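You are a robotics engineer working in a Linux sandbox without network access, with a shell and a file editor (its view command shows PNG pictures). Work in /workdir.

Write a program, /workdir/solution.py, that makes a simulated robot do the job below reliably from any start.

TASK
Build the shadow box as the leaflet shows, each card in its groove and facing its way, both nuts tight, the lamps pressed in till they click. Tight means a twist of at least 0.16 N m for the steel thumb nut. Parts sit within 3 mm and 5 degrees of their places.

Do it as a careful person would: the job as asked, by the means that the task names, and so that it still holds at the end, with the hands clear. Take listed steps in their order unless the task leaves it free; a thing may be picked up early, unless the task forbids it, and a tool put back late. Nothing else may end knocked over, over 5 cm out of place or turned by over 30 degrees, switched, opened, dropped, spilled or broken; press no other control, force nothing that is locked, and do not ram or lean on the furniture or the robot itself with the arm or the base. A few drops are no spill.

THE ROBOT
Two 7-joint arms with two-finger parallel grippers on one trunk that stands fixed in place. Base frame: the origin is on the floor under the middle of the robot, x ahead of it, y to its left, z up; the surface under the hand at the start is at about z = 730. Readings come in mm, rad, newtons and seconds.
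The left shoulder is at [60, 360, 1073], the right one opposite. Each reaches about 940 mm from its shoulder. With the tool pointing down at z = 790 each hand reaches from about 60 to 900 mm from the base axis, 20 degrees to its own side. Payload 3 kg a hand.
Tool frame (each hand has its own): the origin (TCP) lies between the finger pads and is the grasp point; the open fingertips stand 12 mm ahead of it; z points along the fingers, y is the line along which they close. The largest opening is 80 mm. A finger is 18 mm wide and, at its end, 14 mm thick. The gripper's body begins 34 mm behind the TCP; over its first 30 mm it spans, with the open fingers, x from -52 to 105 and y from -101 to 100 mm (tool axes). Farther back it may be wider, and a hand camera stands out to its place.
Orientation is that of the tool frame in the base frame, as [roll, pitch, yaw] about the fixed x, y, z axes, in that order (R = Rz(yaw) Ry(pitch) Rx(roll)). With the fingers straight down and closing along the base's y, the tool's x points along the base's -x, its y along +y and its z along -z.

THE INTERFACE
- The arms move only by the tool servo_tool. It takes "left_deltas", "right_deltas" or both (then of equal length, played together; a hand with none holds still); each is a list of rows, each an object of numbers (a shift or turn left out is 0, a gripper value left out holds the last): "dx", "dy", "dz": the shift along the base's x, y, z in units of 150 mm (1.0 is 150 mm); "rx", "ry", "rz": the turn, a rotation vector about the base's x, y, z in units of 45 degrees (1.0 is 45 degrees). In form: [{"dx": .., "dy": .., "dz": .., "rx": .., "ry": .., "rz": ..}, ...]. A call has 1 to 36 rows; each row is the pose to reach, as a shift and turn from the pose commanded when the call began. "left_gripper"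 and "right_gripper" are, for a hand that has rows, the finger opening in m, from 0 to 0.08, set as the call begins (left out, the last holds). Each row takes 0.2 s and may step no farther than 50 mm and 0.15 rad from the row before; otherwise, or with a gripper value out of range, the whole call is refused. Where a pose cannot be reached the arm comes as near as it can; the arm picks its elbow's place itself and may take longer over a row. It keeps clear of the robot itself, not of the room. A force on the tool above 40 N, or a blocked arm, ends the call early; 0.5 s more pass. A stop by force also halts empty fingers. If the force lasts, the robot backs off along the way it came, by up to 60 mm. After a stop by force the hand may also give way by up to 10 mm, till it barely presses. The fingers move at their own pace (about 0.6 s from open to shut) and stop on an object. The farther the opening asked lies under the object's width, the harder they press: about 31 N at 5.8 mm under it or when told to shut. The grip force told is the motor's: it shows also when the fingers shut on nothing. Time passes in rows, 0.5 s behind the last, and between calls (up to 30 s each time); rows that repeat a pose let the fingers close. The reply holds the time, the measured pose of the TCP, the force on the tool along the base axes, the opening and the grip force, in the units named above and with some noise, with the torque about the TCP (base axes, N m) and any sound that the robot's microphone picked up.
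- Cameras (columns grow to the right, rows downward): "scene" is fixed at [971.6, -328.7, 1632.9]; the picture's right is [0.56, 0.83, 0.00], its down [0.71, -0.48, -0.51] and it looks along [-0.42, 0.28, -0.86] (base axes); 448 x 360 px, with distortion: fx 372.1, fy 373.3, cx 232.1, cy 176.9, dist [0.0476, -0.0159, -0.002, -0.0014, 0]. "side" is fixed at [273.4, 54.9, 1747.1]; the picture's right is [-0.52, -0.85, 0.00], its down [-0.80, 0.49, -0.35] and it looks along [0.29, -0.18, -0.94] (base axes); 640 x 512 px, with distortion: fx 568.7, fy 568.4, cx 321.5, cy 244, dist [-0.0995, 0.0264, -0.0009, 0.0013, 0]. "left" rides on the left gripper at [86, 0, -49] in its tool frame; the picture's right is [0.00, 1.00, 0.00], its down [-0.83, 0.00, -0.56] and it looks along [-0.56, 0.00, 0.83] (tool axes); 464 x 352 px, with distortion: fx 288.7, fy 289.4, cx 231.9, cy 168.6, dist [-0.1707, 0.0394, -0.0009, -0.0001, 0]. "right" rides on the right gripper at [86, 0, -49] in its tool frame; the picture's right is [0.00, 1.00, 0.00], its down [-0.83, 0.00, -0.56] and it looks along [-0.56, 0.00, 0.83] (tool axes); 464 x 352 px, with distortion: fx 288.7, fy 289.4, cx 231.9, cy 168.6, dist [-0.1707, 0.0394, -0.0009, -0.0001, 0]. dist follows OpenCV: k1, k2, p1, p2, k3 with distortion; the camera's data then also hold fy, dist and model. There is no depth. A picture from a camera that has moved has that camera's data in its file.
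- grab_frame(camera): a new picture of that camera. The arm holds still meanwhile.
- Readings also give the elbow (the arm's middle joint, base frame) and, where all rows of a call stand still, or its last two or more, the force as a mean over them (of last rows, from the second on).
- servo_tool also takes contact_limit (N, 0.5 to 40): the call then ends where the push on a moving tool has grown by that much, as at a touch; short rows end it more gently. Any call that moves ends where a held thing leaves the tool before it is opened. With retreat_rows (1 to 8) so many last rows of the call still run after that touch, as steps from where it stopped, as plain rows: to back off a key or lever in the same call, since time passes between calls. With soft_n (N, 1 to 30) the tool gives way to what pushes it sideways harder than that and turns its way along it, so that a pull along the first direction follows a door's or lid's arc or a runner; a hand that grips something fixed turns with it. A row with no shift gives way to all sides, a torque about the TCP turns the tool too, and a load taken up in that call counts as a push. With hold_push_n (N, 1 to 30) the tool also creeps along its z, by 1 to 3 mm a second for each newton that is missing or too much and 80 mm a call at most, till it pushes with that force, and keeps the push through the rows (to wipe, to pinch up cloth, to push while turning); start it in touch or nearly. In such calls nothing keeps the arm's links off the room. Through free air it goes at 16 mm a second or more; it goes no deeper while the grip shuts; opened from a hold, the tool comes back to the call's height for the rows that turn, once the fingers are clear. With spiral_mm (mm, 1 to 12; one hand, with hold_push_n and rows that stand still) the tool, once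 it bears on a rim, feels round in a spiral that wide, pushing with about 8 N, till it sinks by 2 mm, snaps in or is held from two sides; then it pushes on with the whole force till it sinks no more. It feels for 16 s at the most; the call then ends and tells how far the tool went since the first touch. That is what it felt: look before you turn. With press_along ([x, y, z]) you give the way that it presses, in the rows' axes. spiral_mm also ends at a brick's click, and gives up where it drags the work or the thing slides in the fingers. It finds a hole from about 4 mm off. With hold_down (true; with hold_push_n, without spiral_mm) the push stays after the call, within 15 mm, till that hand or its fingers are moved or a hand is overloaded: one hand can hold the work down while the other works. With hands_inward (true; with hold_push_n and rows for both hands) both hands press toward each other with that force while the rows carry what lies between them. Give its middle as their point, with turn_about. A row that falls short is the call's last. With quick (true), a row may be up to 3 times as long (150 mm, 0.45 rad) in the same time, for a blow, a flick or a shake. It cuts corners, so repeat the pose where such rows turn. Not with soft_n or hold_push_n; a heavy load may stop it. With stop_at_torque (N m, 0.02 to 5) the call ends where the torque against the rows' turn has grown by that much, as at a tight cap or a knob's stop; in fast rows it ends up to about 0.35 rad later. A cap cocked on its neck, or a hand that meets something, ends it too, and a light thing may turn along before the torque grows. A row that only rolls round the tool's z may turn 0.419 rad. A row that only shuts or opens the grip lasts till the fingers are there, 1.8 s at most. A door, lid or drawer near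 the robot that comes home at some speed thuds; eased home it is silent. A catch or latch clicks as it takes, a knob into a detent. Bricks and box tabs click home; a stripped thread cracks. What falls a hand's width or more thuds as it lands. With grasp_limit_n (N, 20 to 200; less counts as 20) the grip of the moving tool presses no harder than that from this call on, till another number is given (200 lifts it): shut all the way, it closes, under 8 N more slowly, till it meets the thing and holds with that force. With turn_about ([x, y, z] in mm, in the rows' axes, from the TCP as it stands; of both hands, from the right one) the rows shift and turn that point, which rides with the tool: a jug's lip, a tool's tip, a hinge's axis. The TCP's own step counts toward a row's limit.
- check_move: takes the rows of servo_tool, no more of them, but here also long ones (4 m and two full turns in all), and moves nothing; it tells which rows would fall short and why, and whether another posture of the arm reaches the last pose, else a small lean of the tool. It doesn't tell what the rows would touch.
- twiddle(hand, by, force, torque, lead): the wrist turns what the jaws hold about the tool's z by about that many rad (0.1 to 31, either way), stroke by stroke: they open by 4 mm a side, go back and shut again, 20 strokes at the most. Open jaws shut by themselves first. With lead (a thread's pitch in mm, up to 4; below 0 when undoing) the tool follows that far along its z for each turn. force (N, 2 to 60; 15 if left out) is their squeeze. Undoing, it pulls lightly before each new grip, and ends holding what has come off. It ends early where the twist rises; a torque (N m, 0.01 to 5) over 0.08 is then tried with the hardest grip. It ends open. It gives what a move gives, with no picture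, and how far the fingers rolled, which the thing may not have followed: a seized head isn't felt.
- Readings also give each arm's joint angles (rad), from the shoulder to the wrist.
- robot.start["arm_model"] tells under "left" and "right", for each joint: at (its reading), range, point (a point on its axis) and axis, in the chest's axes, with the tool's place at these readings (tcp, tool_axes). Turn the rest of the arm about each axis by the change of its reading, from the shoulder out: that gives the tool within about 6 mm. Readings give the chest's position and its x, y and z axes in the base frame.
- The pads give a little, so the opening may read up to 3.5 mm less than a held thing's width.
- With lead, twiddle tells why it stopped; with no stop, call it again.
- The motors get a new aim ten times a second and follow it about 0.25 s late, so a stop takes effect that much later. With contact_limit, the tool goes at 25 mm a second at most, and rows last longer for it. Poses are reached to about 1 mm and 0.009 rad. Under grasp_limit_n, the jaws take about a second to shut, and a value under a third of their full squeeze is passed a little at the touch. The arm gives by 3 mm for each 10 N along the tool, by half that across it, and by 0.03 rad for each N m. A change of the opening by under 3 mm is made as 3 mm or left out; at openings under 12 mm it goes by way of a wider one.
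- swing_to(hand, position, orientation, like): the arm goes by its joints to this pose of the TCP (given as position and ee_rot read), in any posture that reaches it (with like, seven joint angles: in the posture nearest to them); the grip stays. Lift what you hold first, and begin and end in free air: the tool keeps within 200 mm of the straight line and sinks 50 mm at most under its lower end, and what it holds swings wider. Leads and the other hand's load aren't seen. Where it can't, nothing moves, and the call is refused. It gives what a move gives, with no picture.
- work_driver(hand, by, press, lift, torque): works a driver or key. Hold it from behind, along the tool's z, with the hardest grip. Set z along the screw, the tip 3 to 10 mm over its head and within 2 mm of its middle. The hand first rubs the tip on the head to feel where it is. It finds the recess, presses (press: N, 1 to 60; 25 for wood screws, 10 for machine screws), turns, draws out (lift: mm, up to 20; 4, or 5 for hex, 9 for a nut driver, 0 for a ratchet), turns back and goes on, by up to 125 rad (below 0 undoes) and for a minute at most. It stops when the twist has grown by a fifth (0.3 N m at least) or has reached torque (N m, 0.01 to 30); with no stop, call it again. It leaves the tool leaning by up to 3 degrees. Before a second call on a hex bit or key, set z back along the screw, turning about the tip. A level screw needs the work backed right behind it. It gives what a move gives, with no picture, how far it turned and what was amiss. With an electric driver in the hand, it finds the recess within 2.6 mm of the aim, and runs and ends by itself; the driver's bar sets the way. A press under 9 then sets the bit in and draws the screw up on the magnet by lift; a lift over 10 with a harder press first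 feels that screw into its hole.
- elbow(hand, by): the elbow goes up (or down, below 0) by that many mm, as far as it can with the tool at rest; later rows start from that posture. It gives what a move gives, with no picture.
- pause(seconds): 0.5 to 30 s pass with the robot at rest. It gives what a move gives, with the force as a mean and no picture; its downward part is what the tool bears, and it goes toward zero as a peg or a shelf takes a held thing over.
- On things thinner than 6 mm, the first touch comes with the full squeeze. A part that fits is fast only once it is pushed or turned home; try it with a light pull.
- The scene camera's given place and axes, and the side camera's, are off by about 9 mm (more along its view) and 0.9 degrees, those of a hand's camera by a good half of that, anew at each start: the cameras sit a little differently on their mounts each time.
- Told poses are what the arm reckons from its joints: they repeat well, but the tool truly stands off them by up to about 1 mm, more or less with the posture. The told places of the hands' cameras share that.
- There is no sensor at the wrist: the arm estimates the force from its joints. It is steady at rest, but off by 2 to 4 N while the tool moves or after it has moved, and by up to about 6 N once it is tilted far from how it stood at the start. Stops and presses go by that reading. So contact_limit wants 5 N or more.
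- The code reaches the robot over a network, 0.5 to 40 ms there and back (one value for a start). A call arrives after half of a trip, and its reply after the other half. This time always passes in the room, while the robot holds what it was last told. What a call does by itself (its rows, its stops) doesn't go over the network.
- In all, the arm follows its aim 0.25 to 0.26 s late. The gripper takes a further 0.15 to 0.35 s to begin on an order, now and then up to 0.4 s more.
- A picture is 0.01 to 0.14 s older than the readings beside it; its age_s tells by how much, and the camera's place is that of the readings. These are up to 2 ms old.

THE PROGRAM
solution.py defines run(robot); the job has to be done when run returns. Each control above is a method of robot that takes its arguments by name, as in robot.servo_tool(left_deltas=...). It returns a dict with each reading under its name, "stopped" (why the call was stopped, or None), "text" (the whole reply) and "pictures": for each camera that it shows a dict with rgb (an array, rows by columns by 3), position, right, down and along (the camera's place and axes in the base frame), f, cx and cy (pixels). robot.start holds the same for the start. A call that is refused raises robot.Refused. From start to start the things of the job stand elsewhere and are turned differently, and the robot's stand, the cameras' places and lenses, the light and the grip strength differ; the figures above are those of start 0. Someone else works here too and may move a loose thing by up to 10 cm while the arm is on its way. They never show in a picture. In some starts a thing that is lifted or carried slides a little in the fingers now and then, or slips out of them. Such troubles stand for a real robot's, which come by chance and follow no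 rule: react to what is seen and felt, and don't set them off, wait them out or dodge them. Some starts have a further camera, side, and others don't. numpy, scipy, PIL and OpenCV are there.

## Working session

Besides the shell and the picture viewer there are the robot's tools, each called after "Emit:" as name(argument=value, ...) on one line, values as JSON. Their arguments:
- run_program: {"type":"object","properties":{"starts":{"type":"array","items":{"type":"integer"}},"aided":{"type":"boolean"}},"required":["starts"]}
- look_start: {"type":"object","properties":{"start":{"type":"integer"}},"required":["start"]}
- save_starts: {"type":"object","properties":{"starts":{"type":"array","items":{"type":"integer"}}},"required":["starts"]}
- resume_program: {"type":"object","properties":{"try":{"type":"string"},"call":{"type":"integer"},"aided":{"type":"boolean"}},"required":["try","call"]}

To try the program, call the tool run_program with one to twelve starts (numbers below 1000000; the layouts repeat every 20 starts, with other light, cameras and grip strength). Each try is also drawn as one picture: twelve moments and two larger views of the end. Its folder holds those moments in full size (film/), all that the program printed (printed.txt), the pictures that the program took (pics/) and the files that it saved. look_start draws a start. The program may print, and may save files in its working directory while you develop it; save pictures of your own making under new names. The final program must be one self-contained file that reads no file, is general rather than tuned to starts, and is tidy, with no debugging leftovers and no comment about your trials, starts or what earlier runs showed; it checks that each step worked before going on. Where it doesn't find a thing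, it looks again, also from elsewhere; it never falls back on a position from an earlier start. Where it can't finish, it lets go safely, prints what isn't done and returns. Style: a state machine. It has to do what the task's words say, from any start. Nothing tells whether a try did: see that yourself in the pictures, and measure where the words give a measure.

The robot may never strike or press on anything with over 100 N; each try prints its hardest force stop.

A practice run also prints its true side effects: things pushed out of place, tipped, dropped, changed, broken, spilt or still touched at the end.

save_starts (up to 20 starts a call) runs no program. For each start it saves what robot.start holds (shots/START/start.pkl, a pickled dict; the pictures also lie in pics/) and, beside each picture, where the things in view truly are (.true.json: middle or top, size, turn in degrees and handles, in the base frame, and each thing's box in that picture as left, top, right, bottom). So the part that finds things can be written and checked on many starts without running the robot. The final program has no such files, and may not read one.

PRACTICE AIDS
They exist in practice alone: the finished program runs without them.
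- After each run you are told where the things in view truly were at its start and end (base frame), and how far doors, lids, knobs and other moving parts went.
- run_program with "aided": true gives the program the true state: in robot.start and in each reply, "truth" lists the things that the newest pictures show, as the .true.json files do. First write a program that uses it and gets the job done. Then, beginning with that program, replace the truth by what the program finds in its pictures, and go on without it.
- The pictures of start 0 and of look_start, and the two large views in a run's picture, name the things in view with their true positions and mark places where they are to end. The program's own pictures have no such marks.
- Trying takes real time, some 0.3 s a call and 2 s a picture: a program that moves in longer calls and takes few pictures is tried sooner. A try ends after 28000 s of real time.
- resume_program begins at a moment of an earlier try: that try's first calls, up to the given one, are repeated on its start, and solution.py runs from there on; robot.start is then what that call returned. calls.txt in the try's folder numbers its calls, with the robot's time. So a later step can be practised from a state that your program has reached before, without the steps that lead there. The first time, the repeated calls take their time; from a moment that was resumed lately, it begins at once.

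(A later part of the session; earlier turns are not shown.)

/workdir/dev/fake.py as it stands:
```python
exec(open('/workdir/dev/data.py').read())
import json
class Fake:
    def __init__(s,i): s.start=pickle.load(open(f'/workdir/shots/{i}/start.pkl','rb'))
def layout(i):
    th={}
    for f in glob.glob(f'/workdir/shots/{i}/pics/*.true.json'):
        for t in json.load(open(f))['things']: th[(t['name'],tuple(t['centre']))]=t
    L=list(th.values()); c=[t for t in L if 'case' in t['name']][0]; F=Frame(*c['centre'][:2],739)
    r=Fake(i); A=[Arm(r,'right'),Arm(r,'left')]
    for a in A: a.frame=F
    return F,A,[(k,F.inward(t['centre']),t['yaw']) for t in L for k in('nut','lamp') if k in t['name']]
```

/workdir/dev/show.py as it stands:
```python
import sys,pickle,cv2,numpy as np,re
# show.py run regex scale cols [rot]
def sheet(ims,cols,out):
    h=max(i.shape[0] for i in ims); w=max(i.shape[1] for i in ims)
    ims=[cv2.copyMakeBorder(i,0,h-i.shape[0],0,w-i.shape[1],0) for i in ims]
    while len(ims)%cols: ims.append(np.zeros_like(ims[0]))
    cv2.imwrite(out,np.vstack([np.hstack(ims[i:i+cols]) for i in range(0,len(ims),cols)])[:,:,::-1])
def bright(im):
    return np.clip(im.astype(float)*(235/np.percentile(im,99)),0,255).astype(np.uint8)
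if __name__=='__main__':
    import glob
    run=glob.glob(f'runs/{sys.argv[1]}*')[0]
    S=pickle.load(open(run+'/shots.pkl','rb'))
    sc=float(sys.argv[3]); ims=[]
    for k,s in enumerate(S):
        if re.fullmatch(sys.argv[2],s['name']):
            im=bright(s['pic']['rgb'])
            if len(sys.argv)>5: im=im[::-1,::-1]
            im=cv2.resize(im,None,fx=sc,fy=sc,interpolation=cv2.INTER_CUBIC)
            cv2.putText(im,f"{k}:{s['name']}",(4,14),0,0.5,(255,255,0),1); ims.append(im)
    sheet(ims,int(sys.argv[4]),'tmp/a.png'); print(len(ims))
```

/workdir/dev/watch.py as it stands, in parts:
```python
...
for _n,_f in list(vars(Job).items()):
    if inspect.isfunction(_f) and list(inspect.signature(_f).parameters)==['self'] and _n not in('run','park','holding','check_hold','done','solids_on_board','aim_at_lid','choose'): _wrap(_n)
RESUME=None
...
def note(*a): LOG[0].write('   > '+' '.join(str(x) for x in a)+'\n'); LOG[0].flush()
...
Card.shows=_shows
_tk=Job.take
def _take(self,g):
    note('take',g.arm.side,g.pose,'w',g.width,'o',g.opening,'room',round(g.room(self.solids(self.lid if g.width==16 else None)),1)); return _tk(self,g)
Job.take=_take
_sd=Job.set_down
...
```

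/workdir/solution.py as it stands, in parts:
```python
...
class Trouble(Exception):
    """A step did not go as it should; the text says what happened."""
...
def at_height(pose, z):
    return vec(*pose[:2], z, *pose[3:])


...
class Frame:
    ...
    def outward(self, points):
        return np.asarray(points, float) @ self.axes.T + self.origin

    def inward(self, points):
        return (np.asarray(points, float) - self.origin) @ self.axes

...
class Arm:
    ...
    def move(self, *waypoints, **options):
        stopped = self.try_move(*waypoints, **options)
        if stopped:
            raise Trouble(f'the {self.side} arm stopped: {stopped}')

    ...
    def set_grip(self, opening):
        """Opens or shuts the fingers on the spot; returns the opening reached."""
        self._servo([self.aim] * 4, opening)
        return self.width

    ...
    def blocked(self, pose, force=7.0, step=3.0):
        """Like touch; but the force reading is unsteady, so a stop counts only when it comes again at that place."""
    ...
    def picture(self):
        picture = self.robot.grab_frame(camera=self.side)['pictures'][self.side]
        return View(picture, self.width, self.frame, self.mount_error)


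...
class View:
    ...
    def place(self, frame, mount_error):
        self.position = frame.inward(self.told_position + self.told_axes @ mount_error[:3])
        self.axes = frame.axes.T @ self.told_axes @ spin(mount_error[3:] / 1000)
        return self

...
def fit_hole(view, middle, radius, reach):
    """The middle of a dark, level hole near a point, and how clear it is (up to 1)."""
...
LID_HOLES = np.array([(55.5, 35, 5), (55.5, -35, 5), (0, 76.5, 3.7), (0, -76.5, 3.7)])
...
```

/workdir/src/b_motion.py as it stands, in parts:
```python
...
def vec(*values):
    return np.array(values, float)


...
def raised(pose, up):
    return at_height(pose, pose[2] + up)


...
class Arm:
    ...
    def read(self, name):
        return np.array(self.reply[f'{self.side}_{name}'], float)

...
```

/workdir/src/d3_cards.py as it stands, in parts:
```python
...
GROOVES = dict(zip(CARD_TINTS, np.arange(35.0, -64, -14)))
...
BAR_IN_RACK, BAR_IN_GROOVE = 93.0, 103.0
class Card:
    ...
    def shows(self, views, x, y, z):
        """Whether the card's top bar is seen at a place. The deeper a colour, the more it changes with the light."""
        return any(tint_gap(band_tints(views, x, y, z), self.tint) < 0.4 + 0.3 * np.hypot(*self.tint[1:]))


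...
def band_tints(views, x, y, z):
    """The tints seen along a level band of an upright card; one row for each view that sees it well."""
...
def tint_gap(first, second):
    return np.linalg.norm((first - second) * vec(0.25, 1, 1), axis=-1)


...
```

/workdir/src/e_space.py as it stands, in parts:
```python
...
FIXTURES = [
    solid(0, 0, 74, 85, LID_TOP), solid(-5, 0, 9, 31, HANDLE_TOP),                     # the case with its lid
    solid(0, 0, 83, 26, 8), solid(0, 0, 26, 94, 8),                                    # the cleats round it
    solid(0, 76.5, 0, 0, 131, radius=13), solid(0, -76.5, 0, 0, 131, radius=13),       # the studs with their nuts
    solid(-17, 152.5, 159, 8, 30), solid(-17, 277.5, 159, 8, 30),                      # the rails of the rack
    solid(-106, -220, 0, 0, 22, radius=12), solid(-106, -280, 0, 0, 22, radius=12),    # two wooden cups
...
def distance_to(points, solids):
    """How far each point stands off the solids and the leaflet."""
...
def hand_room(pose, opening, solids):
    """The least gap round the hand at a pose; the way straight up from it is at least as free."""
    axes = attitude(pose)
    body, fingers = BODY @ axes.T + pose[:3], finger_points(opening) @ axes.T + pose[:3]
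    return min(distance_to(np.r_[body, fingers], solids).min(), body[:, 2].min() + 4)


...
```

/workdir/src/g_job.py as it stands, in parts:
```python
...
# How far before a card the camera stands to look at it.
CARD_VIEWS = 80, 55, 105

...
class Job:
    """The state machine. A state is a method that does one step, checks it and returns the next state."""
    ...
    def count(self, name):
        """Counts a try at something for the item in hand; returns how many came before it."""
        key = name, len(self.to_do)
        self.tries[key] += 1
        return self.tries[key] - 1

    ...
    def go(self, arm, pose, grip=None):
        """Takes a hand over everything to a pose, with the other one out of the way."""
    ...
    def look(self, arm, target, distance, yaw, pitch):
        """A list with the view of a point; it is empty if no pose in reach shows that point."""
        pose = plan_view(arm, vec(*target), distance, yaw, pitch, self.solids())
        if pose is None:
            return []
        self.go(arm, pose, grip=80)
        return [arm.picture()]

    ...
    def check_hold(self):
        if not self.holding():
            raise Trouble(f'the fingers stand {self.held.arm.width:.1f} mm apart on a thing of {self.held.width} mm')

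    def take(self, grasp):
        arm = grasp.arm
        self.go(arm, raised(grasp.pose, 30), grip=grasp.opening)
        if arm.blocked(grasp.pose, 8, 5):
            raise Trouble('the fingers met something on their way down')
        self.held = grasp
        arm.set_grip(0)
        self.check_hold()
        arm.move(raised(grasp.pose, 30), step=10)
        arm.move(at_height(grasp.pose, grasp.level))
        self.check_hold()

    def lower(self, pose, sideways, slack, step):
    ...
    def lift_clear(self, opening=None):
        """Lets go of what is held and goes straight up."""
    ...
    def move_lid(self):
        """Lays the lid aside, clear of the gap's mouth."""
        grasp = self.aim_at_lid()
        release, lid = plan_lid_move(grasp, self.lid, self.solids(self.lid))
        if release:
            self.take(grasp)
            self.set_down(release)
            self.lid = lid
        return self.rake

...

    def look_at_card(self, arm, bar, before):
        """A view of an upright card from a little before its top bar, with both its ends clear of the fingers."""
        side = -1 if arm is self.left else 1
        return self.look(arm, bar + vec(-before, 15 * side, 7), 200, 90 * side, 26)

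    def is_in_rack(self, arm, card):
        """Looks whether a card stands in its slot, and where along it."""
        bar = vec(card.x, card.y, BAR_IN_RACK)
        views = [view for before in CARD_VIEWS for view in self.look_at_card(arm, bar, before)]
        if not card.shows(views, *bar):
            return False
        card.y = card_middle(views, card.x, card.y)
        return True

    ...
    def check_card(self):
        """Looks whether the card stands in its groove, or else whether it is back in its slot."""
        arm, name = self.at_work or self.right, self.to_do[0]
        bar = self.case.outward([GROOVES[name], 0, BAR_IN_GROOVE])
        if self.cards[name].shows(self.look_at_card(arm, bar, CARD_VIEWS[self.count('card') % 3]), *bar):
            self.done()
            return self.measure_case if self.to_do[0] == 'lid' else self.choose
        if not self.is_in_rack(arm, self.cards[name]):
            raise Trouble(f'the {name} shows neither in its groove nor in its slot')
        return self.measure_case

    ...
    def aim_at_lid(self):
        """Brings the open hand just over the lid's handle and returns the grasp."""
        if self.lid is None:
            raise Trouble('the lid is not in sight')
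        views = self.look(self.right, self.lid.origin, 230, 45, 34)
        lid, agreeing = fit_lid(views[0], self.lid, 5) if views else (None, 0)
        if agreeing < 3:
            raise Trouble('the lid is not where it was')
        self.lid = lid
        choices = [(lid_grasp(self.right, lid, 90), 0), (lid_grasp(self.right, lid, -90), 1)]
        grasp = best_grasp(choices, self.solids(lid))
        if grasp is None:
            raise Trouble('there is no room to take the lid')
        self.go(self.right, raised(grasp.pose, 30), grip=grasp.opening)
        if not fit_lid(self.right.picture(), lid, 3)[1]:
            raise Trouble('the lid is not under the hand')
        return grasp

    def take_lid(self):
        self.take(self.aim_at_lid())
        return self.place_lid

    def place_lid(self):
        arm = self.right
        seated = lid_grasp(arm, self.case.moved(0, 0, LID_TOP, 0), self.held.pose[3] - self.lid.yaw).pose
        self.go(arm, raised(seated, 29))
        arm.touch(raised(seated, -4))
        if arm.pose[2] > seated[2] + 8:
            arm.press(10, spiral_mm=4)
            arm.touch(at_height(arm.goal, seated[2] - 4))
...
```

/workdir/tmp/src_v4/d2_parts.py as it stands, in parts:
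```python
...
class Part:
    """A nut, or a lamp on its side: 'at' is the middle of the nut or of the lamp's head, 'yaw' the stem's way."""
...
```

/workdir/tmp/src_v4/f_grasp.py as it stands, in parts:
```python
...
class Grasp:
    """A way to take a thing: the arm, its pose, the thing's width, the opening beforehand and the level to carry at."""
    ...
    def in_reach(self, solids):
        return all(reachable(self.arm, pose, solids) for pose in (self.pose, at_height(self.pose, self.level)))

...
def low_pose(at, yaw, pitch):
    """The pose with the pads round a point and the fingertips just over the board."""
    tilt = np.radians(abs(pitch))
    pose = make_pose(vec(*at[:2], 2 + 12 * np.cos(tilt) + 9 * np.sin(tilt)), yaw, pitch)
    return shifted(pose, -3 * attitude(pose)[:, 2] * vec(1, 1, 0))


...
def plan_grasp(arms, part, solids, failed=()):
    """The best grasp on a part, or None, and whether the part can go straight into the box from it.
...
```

```bash
cd /workdir; cat dev/spy.py; grep -H "MOVED" runs/*/printed.txt | grep -v "card\|pane" | cut -c1-170 | awk -F: '{c[$1]++; if (c[$1]<=4) print}' | head -70
```

```text
# ---------------------------------------------------------------- practice only
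import pickle
np.set_printoptions(precision=1,suppress=True,linewidth=170)
class Spy:
    def __init__(s,r):
        s.r=r; s.start=r.start; s.Refused=r.Refused; s.last=r.start; s.n=0; s.things={}; s.shots=[]; s.tag=''; s.note(r.start)
    def note(s,o):
        if 'clock' in o: s.last=o
        seen={}
        for t in o.get('truth') or []: seen.setdefault(t['name'],[]).append(t)
        for n,ts in seen.items():
            old=s.things.get(n,[])
            if ('nut' in n or 'lamp' in n) and len(ts)==1 and old:
                far=max(old,key=lambda t:np.linalg.norm(np.array(t['centre'])-ts[0]['centre']))
                if np.linalg.norm(np.array(far['centre'])-ts[0]['centre'])>15: ts=ts+[far]
            s.things[n]=ts
    def find(s,name): return [t for n,ts in s.things.items() if name in n for t in ts]
    def save(s): pickle.dump(s.shots,open('shots.pkl','wb'))
    def __getattr__(s,k):
        if k=='log': raise AttributeError(k)
        f=getattr(s.r,k)
        def g(**a):
            o=f(**a); s.n+=1; s.note(o)
            if k=='grab_frame': s.shots.append(dict(name=s.tag,n=s.n,cam=a['camera'],pic=o['pictures'][a['camera']],truth=o.get('truth'),read={k:v for k,v in s.last.items() if k not in('pictures','truth')}))
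            if k!='grab_frame' and hasattr(s,'log'):
                h='left' if 'left_deltas' in a or a.get('hand')=='left' else 'right'
                s.log.write(f"      {s.n} {k[:5]} {h[0]} t{o['clock']} {o[h+'_position']} w{o[h+'_width']} F{o[h+'_contact_force']} {o.get('heard') or ''} {o['stopped'] or ''}\n")
            if o.get('heard'): print('HEARD',s.n,o['clock'],o['heard'])
            return o
        return g
def st(arm,tag=''):
    print(tag,'#',arm.robot.n,'t',arm.reply['clock'],arm.pose,'F',arm.read('contact_force'),'T',np.round(arm.read('torque'),3).tolist(),'w',arm.width,'g',arm.read('grip_force'),'|',arm.reply['stopped'])
def snap(arm,tag,cam=None):
    arm.robot.tag=tag; return arm.robot.grab_frame(camera=cam or arm.side)
def tell(robot,frame,name):
    print('   ',name,[(frame.inward(t['centre']),t['tilt'],t['yaw']) for t in robot.find(name)])
def run(robot):
    robot=Spy(robot)
    try: go(robot)
    finally: robot.save()
```

```bash
cd /workdir; for d in runs/01[4-9]_* runs/02[0-5]_*; do s=$(grep -h "not where\|not under\|met something\|stand .* apart\|can be taken\|not in its" $d/printed.txt 2>/dev/null | cut -c1-75 | tr '\n' '|'); [ -n "$s" ] && echo "$(basename $d): $s" | cut -c1-330; done; ls runs | wc -l
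```

```text
014_start19: take_lid: the fingers stand 0.0 mm apart on a thing of 16 mm|
016_start101: take_part: the lamp is not where it was|
016_start102: take_part: the fingers stand 0.0 mm apart on a thing of 25 mm|
016_start104: take_part: the fingers stand 0.0 mm apart on a thing of 25 mm|
016_start105: take_part: the lamp is not where it was|take_part: the fingers stand 0.0 mm apart on a thing of 22 mm|
016_start106: take_part: the fingers met something on their way down|
016_start111: take_part: the fingers stand 0.0 mm apart on a thing of 22 mm|
016_start114: take_part: the fingers stand 0.0 mm apart on a thing of 22 mm|
016_start116: move_lid: the fingers met something on their way down|
018_start109: take_part: the fingers met something on their way down|
018_start112: take_part: the fingers stand 0.0 mm apart on a thing of 25 mm|
018_start117: take_part: the fingers stand 0.0 mm apart on a thing of 25 mm|
019_start132: T 1 the fingers stand 0.0 mm apart on a thing of 25 mm|
019_start139: T 0 the fingers stand 0.0 mm apart on a thing of 25 mm|
020_start205: move_lid: the fingers met something on their way down|take_part: the lamp is not where it was|
020_start206: take_part: the fingers met something on their way down|take_part: the fingers met something on their way down|take_part: the fingers met something on their way down|take_part: the fingers met something on their way down|take_part: the fingers met something on their way down|take_part: the fingers met something on t
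020_start207: take_lid: the fingers stand 0.0 mm apart on a thing of 16 mm|
020_start208: take_part: the fingers stand 0.0 mm apart on a thing of 25 mm|
020_start209: take_part: the fingers stand 0.0 mm apart on a thing of 22 mm|
020_start211: move_lid: the fingers met something on their way down|
022_start212: take_part: the fingers stand 0.0 mm apart on a thing of 22 mm|
022_start214: take_part: the fingers stand 0.0 mm apart on a thing of 22 mm|
022_start215: take_card: the fingers stand 0.0 mm apart on a thing of 2 mm|
022_start219: take_lid: the fingers stand 0.0 mm apart on a thing of 16 mm|
022_start220: take_part: the fingers stand 0.0 mm apart on a thing of 22 mm|
022_start225: take_part: the lamp is not where it was|
025_start113: take_lid: the fingers met something on their way down|take_part: no nut can be taken|take_part: no nut can be taken|take_part: no nut can be taken|take_part: no nut can be taken|take_part: no nut can be taken|take_part: no nut can be taken|take_part: no nut can be taken|take_part: no nut can be taken|take_part: no 
025_start201: take_card: the fingers stand 0.6 mm apart on a thing of 2 mm|
025_start208: take_lid: the lid is not under the hand|
025_start215: take_card: the fingers met something on their way down|take_card: the fingers met something on their way down|take_card: the fingers met something on their way down|take_card: the fingers met something on their way down|take_part: the fingers stand 0.0 mm apart on a thing of 22 mm|
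025_start240: take_part: the fingers met something on their way down|
025_start251: take_part: the fingers stand 0.0 mm apart on a thing of 25 mm|
111
```

```bash
cd /workdir; cat tmp/t5.py | head -40; cat tmp/lay.py | head -30
```

```text
exec(open('/workdir/dev/fake.py').read())
for i in range(20):
    F,A,T=layout(i); out=[]
    mk=lambda k,c,yaw: Part(k,c-(10*heading(yaw) if k=='lamp' else 0),yaw if k=='lamp' else 0)
    for n,(k,c,y0) in enumerate(T):
        others=[mk(*t) for m,t in enumerate(T) if m!=n and (k=='nut' or t[0]=='lamp')]
        solids=FIXTURES+part_solids(others); o=[]
        if c[0]>80: continue
        for yaw in ([0] if k=='nut' else (y0,y0+28,y0-28)):
            p=mk(k,c,yaw)
            g,w=plan_grasp(A,p,solids)
            if g is None: o.append('NONE'); continue
            s=f"{g.arm.side[0]}{'*' if w else ''}{g.pose[3]:.0f}/{g.pose[4]:.0f}o{g.opening:.0f}r{g.room(solids):.0f}"
            if not w:
                r,m=plan_set_down(g,p,A[0],solids)
                s+='>X' if r is None else f'>{m.yaw}'+('' if any(q.fits(solids,8) for q in working_grasps(A[0],m)) else '!')
            o.append(s)
        out.append(f"{k}({c[0]:.0f},{c[1]:.0f}) "+' '.join(o))
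    print(i,' | '.join(out))
import json,glob,numpy as np,pickle
for i in range(20):
    th={}
    for f in glob.glob(f'shots/{i}/pics/*.true.json'):
        for t in json.load(open(f))['things']:
            th[(t['name'],tuple(t['centre']))]=t
    L=list(th.values())
    c=[t for t in L if 'case' in t['name']][0]; C=np.array(c['centre'])
    s=f"{i:2d} case{c['centre'][:2]} y{c['yaw']} "
    cards=sorted([t for t in L if 'card' in t['name'] or 'pane' in t['name']],key=lambda t:t['centre'][0])
    s+=' '.join(t['name'][:3]+('' if t['yaw']==-90 else '*') for t in cards)+f" c0{(np.array(cards[0]['centre'])-C)[:2]}"
    for t in L:
        if 'lid' in t['name']: s+=f" lid{(np.array(t['centre'])-C)[:2]} {t['yaw']}"
    for n in('nut','lamp'):
        for t in L:
            if n in t['name']: s+=f" {n}{(np.array(t['centre'])-C)[:2]}"+(f"{t['yaw']}" if n=='lamp' else '')
    p=pickle.load(open(f'shots/{i}/start.pkl','rb'))
    print(s.replace('.0','').replace('.',''), len(p['pictures']))
```

```bash
cd /workdir; cat dev/data.py | head -30; python3 tmp/lay.py | cut -c1-250 | sed 's/red gre whi tea gol pan gre blu//'
```

```text
import glob,pickle,sys,time,os
sys.path.insert(0,'/workdir/dev')
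for f in sorted(glob.glob('/workdir/src/*.py')): exec(compile(open(f).read(),f,'exec'))
from show import sheet,bright
np.set_printoptions(precision=2,suppress=True,linewidth=170)
RUNS=['010_start48','010_start53']+sorted(os.path.basename(f) for f in glob.glob('/workdir/runs/011_*'))
def load(run): return pickle.load(open(f'/workdir/runs/{run}/shots.pkl','rb'))
def true_case(S):
    for s in S:
        for t in s['truth'] or []:
            if 'case' in t['name']: return Frame(t['centre'][0],t['centre'][1],739)
def view(s,frame=Frame(),err=np.zeros(6)): return View(s['pic'],s['read'][s['cam']+'_width'],frame,err)
def label(im,t):
    im=np.ascontiguousarray(im); cv2.putText(im,t,(3,12),0,0.42,(255,255,0),1); return im
CAL=pickle.load(open('/workdir/tmp/cal.pkl','rb'))
def views(run,pat,S=None):
    import re
    S=S or load(run); o=[]
    for s in S:
        if s['cam'] in('left','right') and re.fullmatch(pat,s['name']):
            f,e=CAL[run,s['cam']]; v=view(s,Frame(*f),e); v.shot=s; o.append(v)
    return o
 0 case[638, -55] y-90 red gre whi tea gol cle gre blu c0[-143  215] lid[  30 -250] 5 nut[-130 -273] nut[-139  -10] lamp[109 -60]135 lamp[-166 -215]-122 4
 1 case[488, -55] y-90 red gre whi tea gol cle gre blu c0[-143  215] lid[  60 -215] -90 nut[-164 -230] nut[-109   -4] lamp[-119 -103]-9 lamp[-121 -247]-24 4
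 2 case[438, -5] y-90 red gre whi tea gol cle gre blu c0[-143  215] lid[  60 -215] -90 nut[-164 -205] nut[-170   68] lamp[-155 -285]-139 lamp[ -83 -261]134 4
 3 case[538, -55] y-90 red gre whi tea gol cle gre blu c0[-143  215] lid[  60 -215] -90 nut[-169 -158] nut[-159  -44] lamp[ -53 -244]-15 lamp[ -68 -281]100 4
 4 case[538, -5] y-90 red gre whi tea gol cle gre blu c0[-143  215] lid[  60 -215] -90 nut[-124  -40] nut[ -49 -186] lamp[-101    9]88 lamp[-169 -256]129 4
 5 case[538, 45] y-90 red gre whi tea gol cle gre blu c0[-143  215] lid[  60 -215] -90 nut[-131 -101] nut[-170 -204] lamp[145 -43]31 lamp[ -68 -140]-18 4
 6 case[488, -5] y-90 red gre whi tea gol cle gre blu c0[-143  215] lid[  60 -215] -90 nut[-142 -215] nut[ 117 -101] lamp[-108   57]-137 lamp[ -60 -222]134 4
 7 case[538, -5] y-90 red gre whi tea gol cle gre blu c0[-143  215] lid[  60 -215] -90 nut[-118   30] nut[-151 -252] lamp[-113 -188]-106 lamp[-154 -201]-113 4
 8 case[438, 95] y-90 red gre whi tea gol cle gre blu c0[-143  215] lid[  60 -215] -90 nut[-107 -104] nut[-158    4] lamp[ -44 -132]-59 lamp[-138 -261]102 4
 9 case[538, 45] y-90 red gre whi tea gol cle gre blu c0[-143  215] lid[  42 -239] -4 nut[-113 -120] nut[  63 -121] lamp[-169   94]-78 lamp[-158 -139]-119 4
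10 case[488, -55] y-90 red gre whi tea gol cle gre blu c0[-143  215] lid[  57 -232] 97 nut[-110  -84] nut[ -55 -115] lamp[ -72 -186]110 lamp[-135   21]-154 4
11 case[488, -105] y-90 red gre whi tea gol cle gre blu c0[-143  215] lid[  60 -215] -90 nut[131 -53] nut[-117   83] lamp[-161 -195]-87 lamp[ -64 -188]175 4
12 case[538, -5] y-90 red gre whi tea gol cle gre blu c0[-143  215] lid[  60 -215] -90 nut[ -46 -221] nut[-110 -138] lamp[-164  -86]138 lamp[-169  -30]-170 4
13 case[538, -5] y-90 red gre whi tea gol cle gre blu c0[-143  215] lid[  60 -215] -90 nut[-166 -203] nut[133  95] lamp[ -75 -226]-105 lamp[105 -58]70 4
14 case[488, -55] y-90 red gre whi tea gol cle gre blu c0[-143  215] lid[  57 -243] 91 nut[ -59 -135] nut[-169  -35] lamp[-102  -56]61 lamp[ -45 -294]97 4
15 case[588, 95] y-90 red gre whi tea gol cle gre blu c0[-143  215] lid[  60 -215] -90 nut[-165 -128] nut[107 -31] lamp[ -45 -267]168 lamp[-165    4]-112 4
16 case[488, -55] y-90 red gre whi tea gol cle gre blu c0[-143  215] lid[  60 -215] -90 nut[-131   36] nut[135 -58] lamp[ -90 -264]147 lamp[-158  -30]52 4
17 case[488, -5] y-90 red gre whi tea gol cle gre blu c0[-143  215] lid[  -1 -237] -171 nut[-117  -81] nut[140 -42] lamp[-167 -218]161 lamp[-172  -65]130 4
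18 case[488, -55] y-90 red gre whi tea gol cle gre blu c0[-143  215] lid[  60 -215] -90 nut[-98 -82] nut[103 -60] lamp[-166  -16]2 lamp[-140 -137]-90 4
19 case[588, -5] y-90 red gre whi tea gol cle gre blu c0[-143  215] lid[  60 -215] -90 nut[-171   28] nut[-142 -285] lamp[-141 -165]-118 lamp[-124  -51]65 4
```

```bash
cd /workdir; cat > tmp/v1.py <<'E'
import sys,time
exec(open('/workdir/dev/fake.py').read())
F,A,T=layout(int(sys.argv[1]))
solids=FIXTURES
def touch_room(at):
    best=-99
    for pitch in (0,12,-12,24,-24,35,45):
        for yaw in range(0,360,15):
            p=low_pose(at,yaw,pitch); p=raised(p,11)
            r=hand_room(p,0,solids)
            if r>best and r>2 and any(Grasp(a,p,0,0).in_reach(solids) for a in A): best=r
            if best>2: return best
    return best
t=time.time()
ys=np.arange(135,-151,-15)
print('     '+''.join(f'{y:5d}' for y in ys))
for x in np.arange(160,-101,-13):
    row=''
    for y in ys:
        p=Part('nut',vec(x,y,0))
        if distance_to(vec(x,y,1),solids)<12: row+='    #'; continue
        g,w=plan_grasp(A,p,solids)
        if g: row+='    '+('W' if w else 'g')
        else: row+='    '+('t' if touch_room(p.at)>2 else '.')
    print(f'{x:5d}'+row,flush=True)
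print(time.time()-t)
E
timeout 560 python3 tmp/v1.py 13
```

```text
       135  120  105   90   75   60   45   30   15    0  -15  -30  -45  -60  -75  -90 -105 -120 -135 -150
  160    #    #    #    #    #    #    #    #    #    #    #    #    #    #    #    #    #    #    #    #
  147    #    t    g    t    .    .    .    .    .    .    .    .    .    .    .    t    g    g    g    g
  134    #    t    W    W    .    .    .    .    .    .    .    .    .    .    .    W    W    W    W    W
  121    #    t    W    t    .    .    .    .    .    .    .    .    .    .    .    t    W    W    W    W
  108    #    t    g    t    t    t    t    t    t    t    t    t    t    t    t    t    g    g    W    W
   95    #    t    g    t    t    t    t    t    t    t    t    t    t    t    t    t    g    g    W    W
   82    #    g    t    #    #    #    #    #    #    #    #    #    #    #    #    #    g    g    W    W
   69    #    g    t    #    #    #    #    #    #    #    #    #    #    #    #    #    g    g    g    W
   56    #    g    t    #    #    #    #    #    #    #    #    #    #    #    #    #    g    g    g    W
   43    #    g    t    #    #    #    #    #    #    #    #    #    #    #    #    #    g    g    g    W
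   30    #    g    #    #    #    #    #    #    #    #    #    #    #    #    #    #    #    g    g    W
   17    #    g    #    #    #    #    #    #    #    #    #    #    #    #    #    #    #    g    g    W
    4    #    g    #    #    #    #    #    #    #    #    #    #    #    #    #    #    #    g    g    W
   -9    #    g    #    #    #    #    #    #    #    #    #    #    #    #    #    #    #    g    g    W
  -22    #    g    #    #    #    #    #    #    #    #    #    #    #    #    #    #    #    g    g    W
  -35    #    g    t    #    #    #    #    #    #    #    #    #    #    #    #    #    g    g    g    W
  -48    #    g    t    #    #    #    #    #    #    #    #    #    #    #    #    #    g    g    g    W
  -61    #    g    t    #    #    #    #    #    #    #    #    #    #    #    #    #    g    g    g    W
  -74    #    g    t    #    #    #    #    #    #    #    #    #    #    #    #    #    g    g    W    W
  -87    #    g    g    t    .    .    .    #    #    #    #    #    .    .    .    g    g    g    W    W
 -100    #    g    g    g    t    t    g    g    g    g    g    g    g    g    g    g    g    g    W    W
143.12358689308167
```

```bash
cd /workdir; cp -r src tmp/src_v5; python3 - <<'E'
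import re
p='src/g_job.py'; s=open(p).read()
def rep(a,b):
    global s
    assert s.count(a)==1,(s.count(a),a); s=s.replace(a,b)
rep('''    def take(self, grasp):
        arm = grasp.arm
        self.go(arm, raised(grasp.pose, 30), grip=grasp.opening)
        if arm.blocked(grasp.pose, 8, 5):
            raise Trouble('the fingers met something on their way down')
        self.held = grasp
        arm.set_grip(0)
        self.check_hold()
        arm.move(raised(grasp.pose, 30), step=10)
        arm.move(at_height(grasp.pose, grasp.level))
        self.check_hold()
''','''    def grip(self, grasp):
        arm = grasp.arm
        self.go(arm, raised(grasp.pose, 30), grip=grasp.opening)
        if arm.blocked(grasp.pose, 8, 5):
            raise Trouble('the fingers met something on their way down')
        self.held = grasp
        arm.set_grip(0)
        self.check_hold()

    def lift(self):
        grasp = self.held
        grasp.arm.move(raised(grasp.pose, 30), step=10)
        grasp.arm.move(at_height(grasp.pose, grasp.level))
        self.check_hold()

    def take(self, grasp):
        self.grip(grasp)
        self.lift()
''')
rep('''        if release:
            self.take(grasp)
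''','''        if release:
            self.pick_lid(grasp)
''')
rep('''        """Brings the open hand just over the lid's handle and returns the grasp."""
''','''        """Looks at the lid from close by and returns a grasp on its handle."""
''')
rep('''        self.go(self.right, raised(grasp.pose, 30), grip=grasp.opening)
        if not fit_lid(self.right.picture(), lid, 3)[1]:
            raise Trouble('the lid is not under the hand')
        return grasp

    def take_lid(self):
        self.take(self.aim_at_lid())
''','''        return grasp

    def pick_lid(self, grasp):
        """Lifts the lid if its stud hole shows that the fingers hold the middle of the handle."""
        self.grip(grasp)
        if not fit_lid(self.right.picture(), self.lid, 3)[1]:
            self.lift_clear()
            raise Trouble('the lid does not lie in the hand as planned')
        self.lift()

    def take_lid(self):
        self.pick_lid(self.aim_at_lid())
''')
rep('''    def look_at_card(self, arm, bar, before):
        """A view of an upright card from a little before its top bar, with both its ends clear of the fingers."""
        side = -1 if arm is self.left else 1
        return self.look(arm, bar + vec(-before, 15 * side, 7), 200, 90 * side, 26)
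''','''    def look_at_card(self, arm, bar):
        """Views of an upright card from a little before its top bar, with both its ends clear of the fingers."""
        side = -1 if arm is self.left else 1
        return [view for before in CARD_VIEWS
                for view in self.look(arm, bar + vec(-before, 15 * side, 7), 200, 90 * side, 26)]
''')
rep('''        views = [view for before in CARD_VIEWS for view in self.look_at_card(arm, bar, before)]
''','''        views = self.look_at_card(arm, bar)
''')
rep('''self.look_at_card(arm, bar, CARD_VIEWS[self.count('card') % 3])''','''self.look_at_card(arm, bar)''')
rep('CARD_VIEWS = 80, 55, 105','CARD_VIEWS = 55, 80, 105')
open(p,'w').write(s)
p='src/d3_cards.py'; s=open(p).read()
rep('''        """Whether the card's top bar is seen at a place. The deeper a colour, the more it changes with the light."""
        return any(tint_gap(band_tints(views, x, y, z), self.tint) < 0.4 + 0.3 * np.hypot(*self.tint[1:]))
''','''        """Whether most views see the card's top bar at a place. A deep colour changes more with the light."""
        alike = tint_gap(band_tints(views, x, y, z), self.tint) < 0.35 + 0.25 * np.hypot(*self.tint[1:])
        return alike.sum() > len(alike) / 2
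''')
open(p,'w').write(s)
E
cat > dev/ex_groove.py <<'E'
# dataset: tints of grooves and slots, with and without their card, by both hands; hole score with the lid in the grip
REC=[]
def _rec_tints(self,arm,name,what,bar):
    try:
        v=self.look_at_card(arm,bar)
        REC.append(dict(arm=arm.side,name=name,what=what,ref=self.cards[name].tint,rows=band_tints(v,*bar)))
        pickle.dump(REC,open('tints.pkl','wb'))
    except Trouble as t: note('ex',t)
_tc=Job.take_card
def _take_card(self):
    name=self.to_do[0]; order=list(GROOVES); k=order.index(name)
    if not self.count('ex'):
        for arm in sorted(self.arms,key=lambda a:a is not self.at_work):
            _rec_tints(self,arm,name,'groove0',self.case.outward([GROOVES[name],0,BAR_IN_GROOVE]))
            _rec_tints(self,arm,name,'slot1',vec(self.cards[name].x,self.cards[name].y,BAR_IN_RACK))
            if k: _both(self,arm,order[k-1])
    return _tc(self)
def _both(self,arm,last):
    _rec_tints(self,arm,last,'slot0',vec(self.cards[last].x,self.cards[last].y,BAR_IN_RACK))
    _rec_tints(self,arm,last,'groove1',self.case.outward([GROOVES[last],0,BAR_IN_GROOVE]))
_take_card.__name__='take_card'; Job.take_card=_take_card
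_tl=Job.take_lid
def _take_lid(self):
    if not self.count('ex'):
        for arm in self.arms[::-1]: _both(self,arm,'pane')
    return _tl(self)
_take_lid.__name__='take_lid'; Job.take_lid=_take_lid
_fl=fit_lid
def fit_lid(view,lid,reach,holes=LID_HOLES):
    if reach==3:
        f=[fit_hole(view,lid.outward([x,y,0]),r,reach) for x,y,r in holes]
        note('inhand',[(np.round(lid.inward(a)[:2]-h[:2],1).tolist(),round(float(s),2)) for (a,s),h in zip(f,holes)])
    return _fl(view,lid,reach,holes)
_rs=Job.read_sockets
def _stop(self): return self.finish
_stop.__name__='read_sockets'; Job.read_sockets=_stop
E
sed -i "s/'aim_at_lid','choose')/'aim_at_lid','choose','lift')/" dev/watch.py
sed -i "s/_tk=Job.take$/_tk=Job.grip/; s/^Job.take=_take/Job.grip=_take/" dev/watch.py
./mk.sh dev/spy.py dev/watch.py dev/ex_groove.py; python3 -c "import ast;ast.parse(open('solution.py').read())"
```

```text
1753 solution.py
```

Emit:
run_program(starts=[400,402,408,411,415,419], aided=true)

```text
start 400: the program ran to its end; ended at 880 s after 707 calls; force stops 0; side effects: none; picture: runs/026_start400/film.png
truly, at the start (base frame, mm): clear pane middle [675.0, 160.0, 789.0], turned -90.0 degrees; white scene card middle [567.0, 160.0, 789.0], turned -90.0 degrees; red scene card middle [495.0, 160.0, 789.0], turned -90.0 degrees; green scene card middle [711.0, 160.0, 789.0], turned -90.0 degrees; teal scene card middle [603.0, 160.0, 789.0], turned -90.0 degrees; grey scene card middle [531.0, 160.0, 789.0], turned -90.0 degrees; gold scene card middle [639.0, 160.0, 789.0], turned -90.0 degrees; blue scene card middle [747.0, 160.0, 789.0], turned -90.0 degrees; shadow box lid middle [668.0, -305.0, 751.0], turned 5.0 degrees; steel thumb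 nut middle [508.0, -328.0, 745.0], turned -26.0 degrees; push-in lamp middle [747.0, -115.0, 750.0], turned 135.0 degrees; steel thumb nut middle [499.0, -65.0, 745.0], turned -123.0 degrees; push-in lamp middle [472.0, -270.0, 750.0], turned -122.0 degrees; shadow box case middle [638.0, -55.0, 803.0], turned -90.0 degrees; shadow box project board middle [727.0, -55.0, 749.0], turned -90.0 degrees
truly, at the end (base frame, mm): clear pane middle [575.0, -56.0, 799.0], turned -90.0 degrees; white scene card middle [589.0, -55.0, 799.0], turned -90.0 degrees; red scene card middle [603.0, -55.0, 799.0], turned -90.0 degrees; green scene card middle [617.0, -55.0, 799.0], turned -90.0 degrees; teal scene card middle [630.0, -55.0, 799.0], turned -90.0 degrees; grey scene card middle [644.0, -55.0, 799.0], turned -90.0 degrees; gold scene card middle [659.0, -56.0, 799.0], turned -90.0 degrees; blue scene card middle [673.0, -55.0, 799.0], turned -90.0 degrees; shadow box lid middle [637.0, -56.0, 862.0], turned -90.0 degrees; steel thumb nut middle [508.0, -328.0, 745.0], turned -26.0 degrees; push-in lamp middle [653.0, -179.0, 750.0], turned -162.0 degrees; steel thumb nut middle [499.0, -65.0, 745.0], turned -123.0 degrees; push-in lamp middle [471.0, -270.0, 750.0], turned 176.0 degrees; folded green t-shirt middle [618.0, -568.0, 744.0], turned -91.0 degrees; gift tray middle [617.0, -545.0, 742.0], turned -90.0 degrees
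take_card: the right arm stopped: stopped in row 3 (right hand): the held thing left the tool; the commanded pose is now the measured one
Not done: right nut, left nut, left lamp, right lamp

start 402: the program ran to its end; ended at 780 s after 665 calls; force stops 0; side effects: none; picture: runs/026_start402/film.png
truly, at the start (base frame, mm): clear pane middle [475.0, 210.0, 789.0], turned -90.0 degrees; white scene card middle [367.0, 210.0, 789.0], turned -90.0 degrees; red scene card middle [295.0, 210.0, 789.0], turned -90.0 degrees; green scene card middle [511.0, 210.0, 789.0], turned -90.0 degrees; teal scene card middle [403.0, 210.0, 789.0], turned -90.0 degrees; grey scene card middle [331.0, 210.0, 789.0], turned -90.0 degrees; gold scene card middle [439.0, 210.0, 789.0], turned -90.0 degrees; blue scene card middle [547.0, 210.0, 789.0], turned -90.0 degrees; shadow box lid middle [498.0, -220.0, 751.0], turned -90.0 degrees; steel thumb nut middle [274.0, -210.0, 745.0], turned 167.0 degrees; push-in lamp middle [283.0, -290.0, 750.0], turned -139.0 degrees; steel thumb nut middle [268.0, 63.0, 745.0], turned 30.0 degrees; push-in lamp middle [355.0, -266.0, 750.0], turned 134.0 degrees; shadow box leaflet middle [706.0, -5.0, 872.0], turned -90.0 degrees; orange peg stamp middle [604.0, -362.0, 758.0], turned -90.0 degrees; green peg stamp middle [604.0, -415.0, 758.0], turned -90.0 degrees
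truly, at the end (base frame, mm): clear pane middle [376.0, -5.0, 799.0], turned -90.0 degrees; white scene card middle [390.0, -3.0, 799.0], turned -90.0 degrees; red scene card middle [403.0, -3.0, 799.0], turned -90.0 degrees; green scene card middle [418.0, -4.0, 799.0], turned -90.0 degrees; teal scene card middle [431.0, -5.0, 799.0], turned -90.0 degrees; grey scene card middle [446.0, -5.0, 799.0], turned -90.0 degrees; gold scene card middle [460.0, -5.0, 799.0], turned -90.0 degrees; blue scene card middle [474.0, -5.0, 799.0], turned -90.0 degrees; shadow box lid middle [439.0, -4.0, 862.0], turned -90.0 degrees; steel thumb nut middle [274.0, -210.0, 745.0], turned 167.0 degrees; push-in lamp middle [282.0, -288.0, 750.0], turned 135.0 degrees; steel thumb nut middle [268.0, 63.0, 745.0], turned 30.0 degrees; push-in lamp middle [357.0, -264.0, 750.0], turned 47.0 degrees; folded green t-shirt middle [418.0, -518.0, 744.0], turned -91.0 degrees; gift tray middle [417.0, -495.0, 742.0], turned -90.0 degrees; red peg stamp middle [604.0, -521.0, 758.0], turned -90.0 degrees
take_card: the right arm stopped: stopped in row 3 (right hand): the held thing left the tool; the commanded pose is now the measured one
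Not done: right nut, left nut, left lamp, right lamp

start 408: the program ran to its end; ended at 588 s after 503 calls; force stops 0; side effects: none; picture: runs/026_start408/film.png
truly, at the start (base frame, mm): clear pane middle [475.0, 310.0, 789.0], turned -90.0 degrees; white scene card middle [367.0, 310.0, 789.0], turned -90.0 degrees; red scene card middle [295.0, 310.0, 789.0], turned -90.0 degrees; green scene card middle [511.0, 310.0, 789.0], turned -90.0 degrees; teal scene card middle [403.0, 310.0, 789.0], turned -90.0 degrees; grey scene card middle [331.0, 310.0, 789.0], turned -90.0 degrees; gold scene card middle [439.0, 310.0, 789.0], turned -90.0 degrees; blue scene card middle [547.0, 310.0, 789.0], turned -90.0 degrees; shadow box lid middle [498.0, -120.0, 751.0], turned -90.0 degrees; steel thumb nut middle [331.0, -9.0, 745.0], turned 174.0 degrees; push-in lamp middle [394.0, -37.0, 750.0], turned -59.0 degrees; steel thumb nut middle [280.0, 99.0, 745.0], turned -169.0 degrees; push-in lamp middle [300.0, -166.0, 750.0], turned 102.0 degrees; shadow box case middle [438.0, 95.0, 803.0], turned -90.0 degrees; shadow box project board middle [527.0, 95.0, 749.0], turned -90.0 degrees; shadow box leaflet middle [706.0, 95.0, 872.0], turned -90.0 degrees
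truly, at the end (base frame, mm): clear pane middle [475.0, 310.0, 789.0], turned -90.0 degrees; white scene card middle [367.0, 310.0, 789.0], turned -90.0 degrees; red scene card middle [295.0, 312.0, 789.0], turned -90.0 degrees; green scene card middle [417.0, 95.0, 799.0], turned -90.0 degrees; teal scene card middle [431.0, 95.0, 799.0], turned -90.0 degrees; grey scene card middle [445.0, 96.0, 799.0], turned -90.0 degrees; gold scene card middle [459.0, 95.0, 799.0], turned -90.0 degrees; blue scene card middle [473.0, 95.0, 799.0], turned -90.0 degrees; shadow box lid middle [498.0, -120.0, 751.0], turned -90.0 degrees; steel thumb nut middle [331.0, -9.0, 745.0], turned 174.0 degrees; push-in lamp middle [396.0, -36.0, 750.0], turned 29.0 degrees; steel thumb nut middle [280.0, 99.0, 745.0], turned -169.0 degrees; push-in lamp middle [302.0, -166.0, 750.0], turned 13.0 degrees; folded green t-shirt middle [417.0, -418.0, 744.0], turned -91.0 degrees; yellow peg stamp middle [604.0, -527.0, 758.0], turned -90.0 degrees; blue peg stamp middle [604.0, -474.0, 758.0], turned -90.0 degrees
take_card: the right arm stopped: stopped in row 3 (right hand): the held thing left the tool; the commanded pose is now the measured one
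check_card: the right arm stopped: out of reach
check_card: the right arm stopped: out of reach
check_card: the right arm stopped: out of reach
check_card: the right arm stopped: out of reach
check_card: the right arm stopped: out of reach
check_card: the right arm stopped: out of reach
check_card: the right arm stopped: out of reach
check_card: the right arm stopped: out of reach
check_card: the right arm stopped: out of reach
Not done: red card, white card, pane, lid, right nut, left nut, left lamp, right lamp

start 411: the program ran to its end; ended at 945 s after 781 calls; force stops 0; side effects: none; picture: runs/026_start411/film.png
truly, at the start (base frame, mm): clear pane middle [525.0, 110.0, 789.0], turned -90.0 degrees; white scene card middle [417.0, 110.0, 789.0], turned -90.0 degrees; red scene card middle [345.0, 110.0, 789.0], turned -90.0 degrees; green scene card middle [561.0, 110.0, 789.0], turned -90.0 degrees; teal scene card middle [453.0, 110.0, 789.0], turned -90.0 degrees; grey scene card middle [381.0, 110.0, 789.0], turned -90.0 degrees; gold scene card middle [489.0, 110.0, 789.0], turned -90.0 degrees; blue scene card middle [597.0, 110.0, 789.0], turned -90.0 degrees; shadow box lid middle [548.0, -320.0, 751.0], turned -90.0 degrees; steel thumb nut middle [619.0, -158.0, 745.0], turned 79.0 degrees; push-in lamp middle [327.0, -300.0, 750.0], turned -87.0 degrees; steel thumb nut middle [371.0, -22.0, 745.0], turned -178.0 degrees; push-in lamp middle [424.0, -293.0, 750.0], turned 175.0 degrees; shadow box leaflet middle [756.0, -105.0, 872.0], turned -90.0 degrees; orange peg stamp middle [654.0, -462.0, 758.0], turned -90.0 degrees; green peg stamp middle [654.0, -515.0, 758.0], turned -90.0 degrees
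truly, at the end (base frame, mm): clear pane middle [424.0, -105.0, 799.0], turned -90.0 degrees; white scene card middle [438.0, -106.0, 799.0], turned -90.0 degrees; red scene card middle [452.0, -104.0, 799.0], turned -90.0 degrees; green scene card middle [466.0, -105.0, 799.0], turned -90.0 degrees; teal scene card middle [480.0, -106.0, 799.0], turned -90.0 degrees; grey scene card middle [494.0, -106.0, 799.0], turned -90.0 degrees; gold scene card middle [508.0, -106.0, 799.0], turned -90.0 degrees; blue scene card middle [523.0, -105.0, 799.0], turned -90.0 degrees; shadow box lid middle [487.0, -105.0, 862.0], turned -90.0 degrees; steel thumb nut middle [521.0, -252.0, 745.0], turned 60.0 degrees; push-in lamp middle [329.0, -301.0, 750.0], turned 1.0 degrees; steel thumb nut middle [370.0, -23.0, 745.0], turned -178.0 degrees; push-in lamp middle [424.0, -292.0, 750.0], turned 91.0 degrees; gift tray middle [467.0, -595.0, 742.0], turned -90.0 degrees; folded green t-shirt middle [468.0, -618.0, 744.0], turned -91.0 degrees; green peg stamp middle [654.0, -515.0, 758.0], turned -90.0 degrees
insert_card: what is held does not go down to its place
letting go: what is held does not go down to its place
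Not done: right nut, left nut, left lamp, right lamp

start 415: the program ran to its end; ended at 919 s after 696 calls; force stops 0; side effects: none; picture: runs/026_start415/film.png
truly, at the start (base frame, mm): clear pane middle [625.0, 310.0, 789.0], turned -90.0 degrees; white scene card middle [517.0, 310.0, 789.0], turned -90.0 degrees; red scene card middle [445.0, 310.0, 789.0], turned -90.0 degrees; green scene card middle [661.0, 310.0, 789.0], turned -90.0 degrees; teal scene card middle [553.0, 310.0, 789.0], turned -90.0 degrees; grey scene card middle [481.0, 310.0, 789.0], turned -90.0 degrees; gold scene card middle [589.0, 310.0, 789.0], turned -90.0 degrees; blue scene card middle [697.0, 310.0, 789.0], turned -90.0 degrees; shadow box lid middle [648.0, -120.0, 751.0], turned -90.0 degrees; steel thumb nut middle [423.0, -33.0, 745.0], turned -179.0 degrees; push-in lamp middle [543.0, -172.0, 750.0], turned 168.0 degrees; steel thumb nut middle [695.0, 64.0, 745.0], turned 31.0 degrees; push-in lamp middle [423.0, 99.0, 750.0], turned -112.0 degrees; shadow box case middle [588.0, 95.0, 803.0], turned -90.0 degrees; shadow box project board middle [677.0, 95.0, 749.0], turned -90.0 degrees; gift tray middle [567.0, -395.0, 742.0], turned -90.0 degrees
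truly, at the end (base frame, mm): clear pane middle [526.0, 96.0, 799.0], turned -90.0 degrees; white scene card middle [539.0, 95.0, 799.0], turned -90.0 degrees; red scene card middle [554.0, 96.0, 799.0], turned -90.0 degrees; green scene card middle [568.0, 96.0, 799.0], turned -90.0 degrees; teal scene card middle [581.0, 96.0, 799.0], turned -90.0 degrees; grey scene card middle [596.0, 96.0, 799.0], turned -90.0 degrees; gold scene card middle [610.0, 95.0, 799.0], turned -90.0 degrees; blue scene card middle [624.0, 96.0, 799.0], turned -90.0 degrees; shadow box lid middle [589.0, 95.0, 862.0], turned -91.0 degrees; steel thumb nut middle [423.0, -33.0, 745.0], turned -179.0 degrees; push-in lamp middle [544.0, -170.0, 750.0], turned 82.0 degrees; steel thumb nut middle [610.0, -40.0, 745.0], turned 15.0 degrees; push-in lamp middle [424.0, 98.0, 750.0], turned -23.0 degrees; folded green t-shirt middle [568.0, -418.0, 744.0], turned -91.0 degrees; gift tray middle [567.0, -395.0, 742.0], turned -90.0 degrees
Not done: right nut, left nut, left lamp, right lamp

start 419: the program ran to its end; ended at 866 s after 704 calls; force stops 0; side effects: none; picture: runs/026_start419/film.png
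truly, at the start (base frame, mm): clear pane middle [625.0, 210.0, 789.0], turned -90.0 degrees; white scene card middle [517.0, 210.0, 789.0], turned -90.0 degrees; red scene card middle [445.0, 210.0, 789.0], turned -90.0 degrees; green scene card middle [661.0, 210.0, 789.0], turned -90.0 degrees; teal scene card middle [553.0, 210.0, 789.0], turned -90.0 degrees; grey scene card middle [481.0, 210.0, 789.0], turned -90.0 degrees; gold scene card middle [589.0, 210.0, 789.0], turned -90.0 degrees; blue scene card middle [697.0, 210.0, 789.0], turned -90.0 degrees; shadow box lid middle [648.0, -220.0, 751.0], turned -90.0 degrees; steel thumb nut middle [417.0, 23.0, 745.0], turned 139.0 degrees; push-in lamp middle [447.0, -170.0, 750.0], turned -118.0 degrees; steel thumb nut middle [446.0, -290.0, 745.0], turned 123.0 degrees; push-in lamp middle [464.0, -56.0, 750.0], turned 65.0 degrees; shadow box case middle [588.0, -5.0, 803.0], turned -90.0 degrees; shadow box project board middle [677.0, -5.0, 749.0], turned -90.0 degrees; shadow box leaflet middle [856.0, -5.0, 872.0], turned -90.0 degrees
truly, at the end (base frame, mm): clear pane middle [525.0, -5.0, 799.0], turned -90.0 degrees; white scene card middle [540.0, -5.0, 799.0], turned -90.0 degrees; red scene card middle [553.0, -3.0, 799.0], turned -90.0 degrees; green scene card middle [567.0, -4.0, 799.0], turned -90.0 degrees; teal scene card middle [582.0, -4.0, 799.0], turned -90.0 degrees; grey scene card middle [595.0, -4.0, 799.0], turned -90.0 degrees; gold scene card middle [609.0, -4.0, 799.0], turned -90.0 degrees; blue scene card middle [624.0, -5.0, 799.0], turned -90.0 degrees; shadow box lid middle [589.0, -5.0, 862.0], turned -90.0 degrees; steel thumb nut middle [417.0, 23.0, 745.0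], turned 139.0 degrees; push-in lamp middle [445.0, -169.0, 750.0], turned 153.0 degrees; steel thumb nut middle [446.0, -290.0, 745.0], turned 123.0 degrees; push-in lamp middle [463.0, -55.0, 750.0], turned 154.0 degrees; folded green t-shirt middle [568.0, -518.0, 744.0], turned -91.0 degrees; gift tray middle [567.0, -495.0, 742.0], turned -90.0 degrees
take_card: the right arm stopped: stopped in row 3 (right hand): the held thing left the tool; the commanded pose is now the measured one
take_card: the left arm stopped: stopped in row 3 (left hand): the held thing left the tool; the commanded pose is now the measured one
Not done: right nut, left nut, left lamp, right lamp
```

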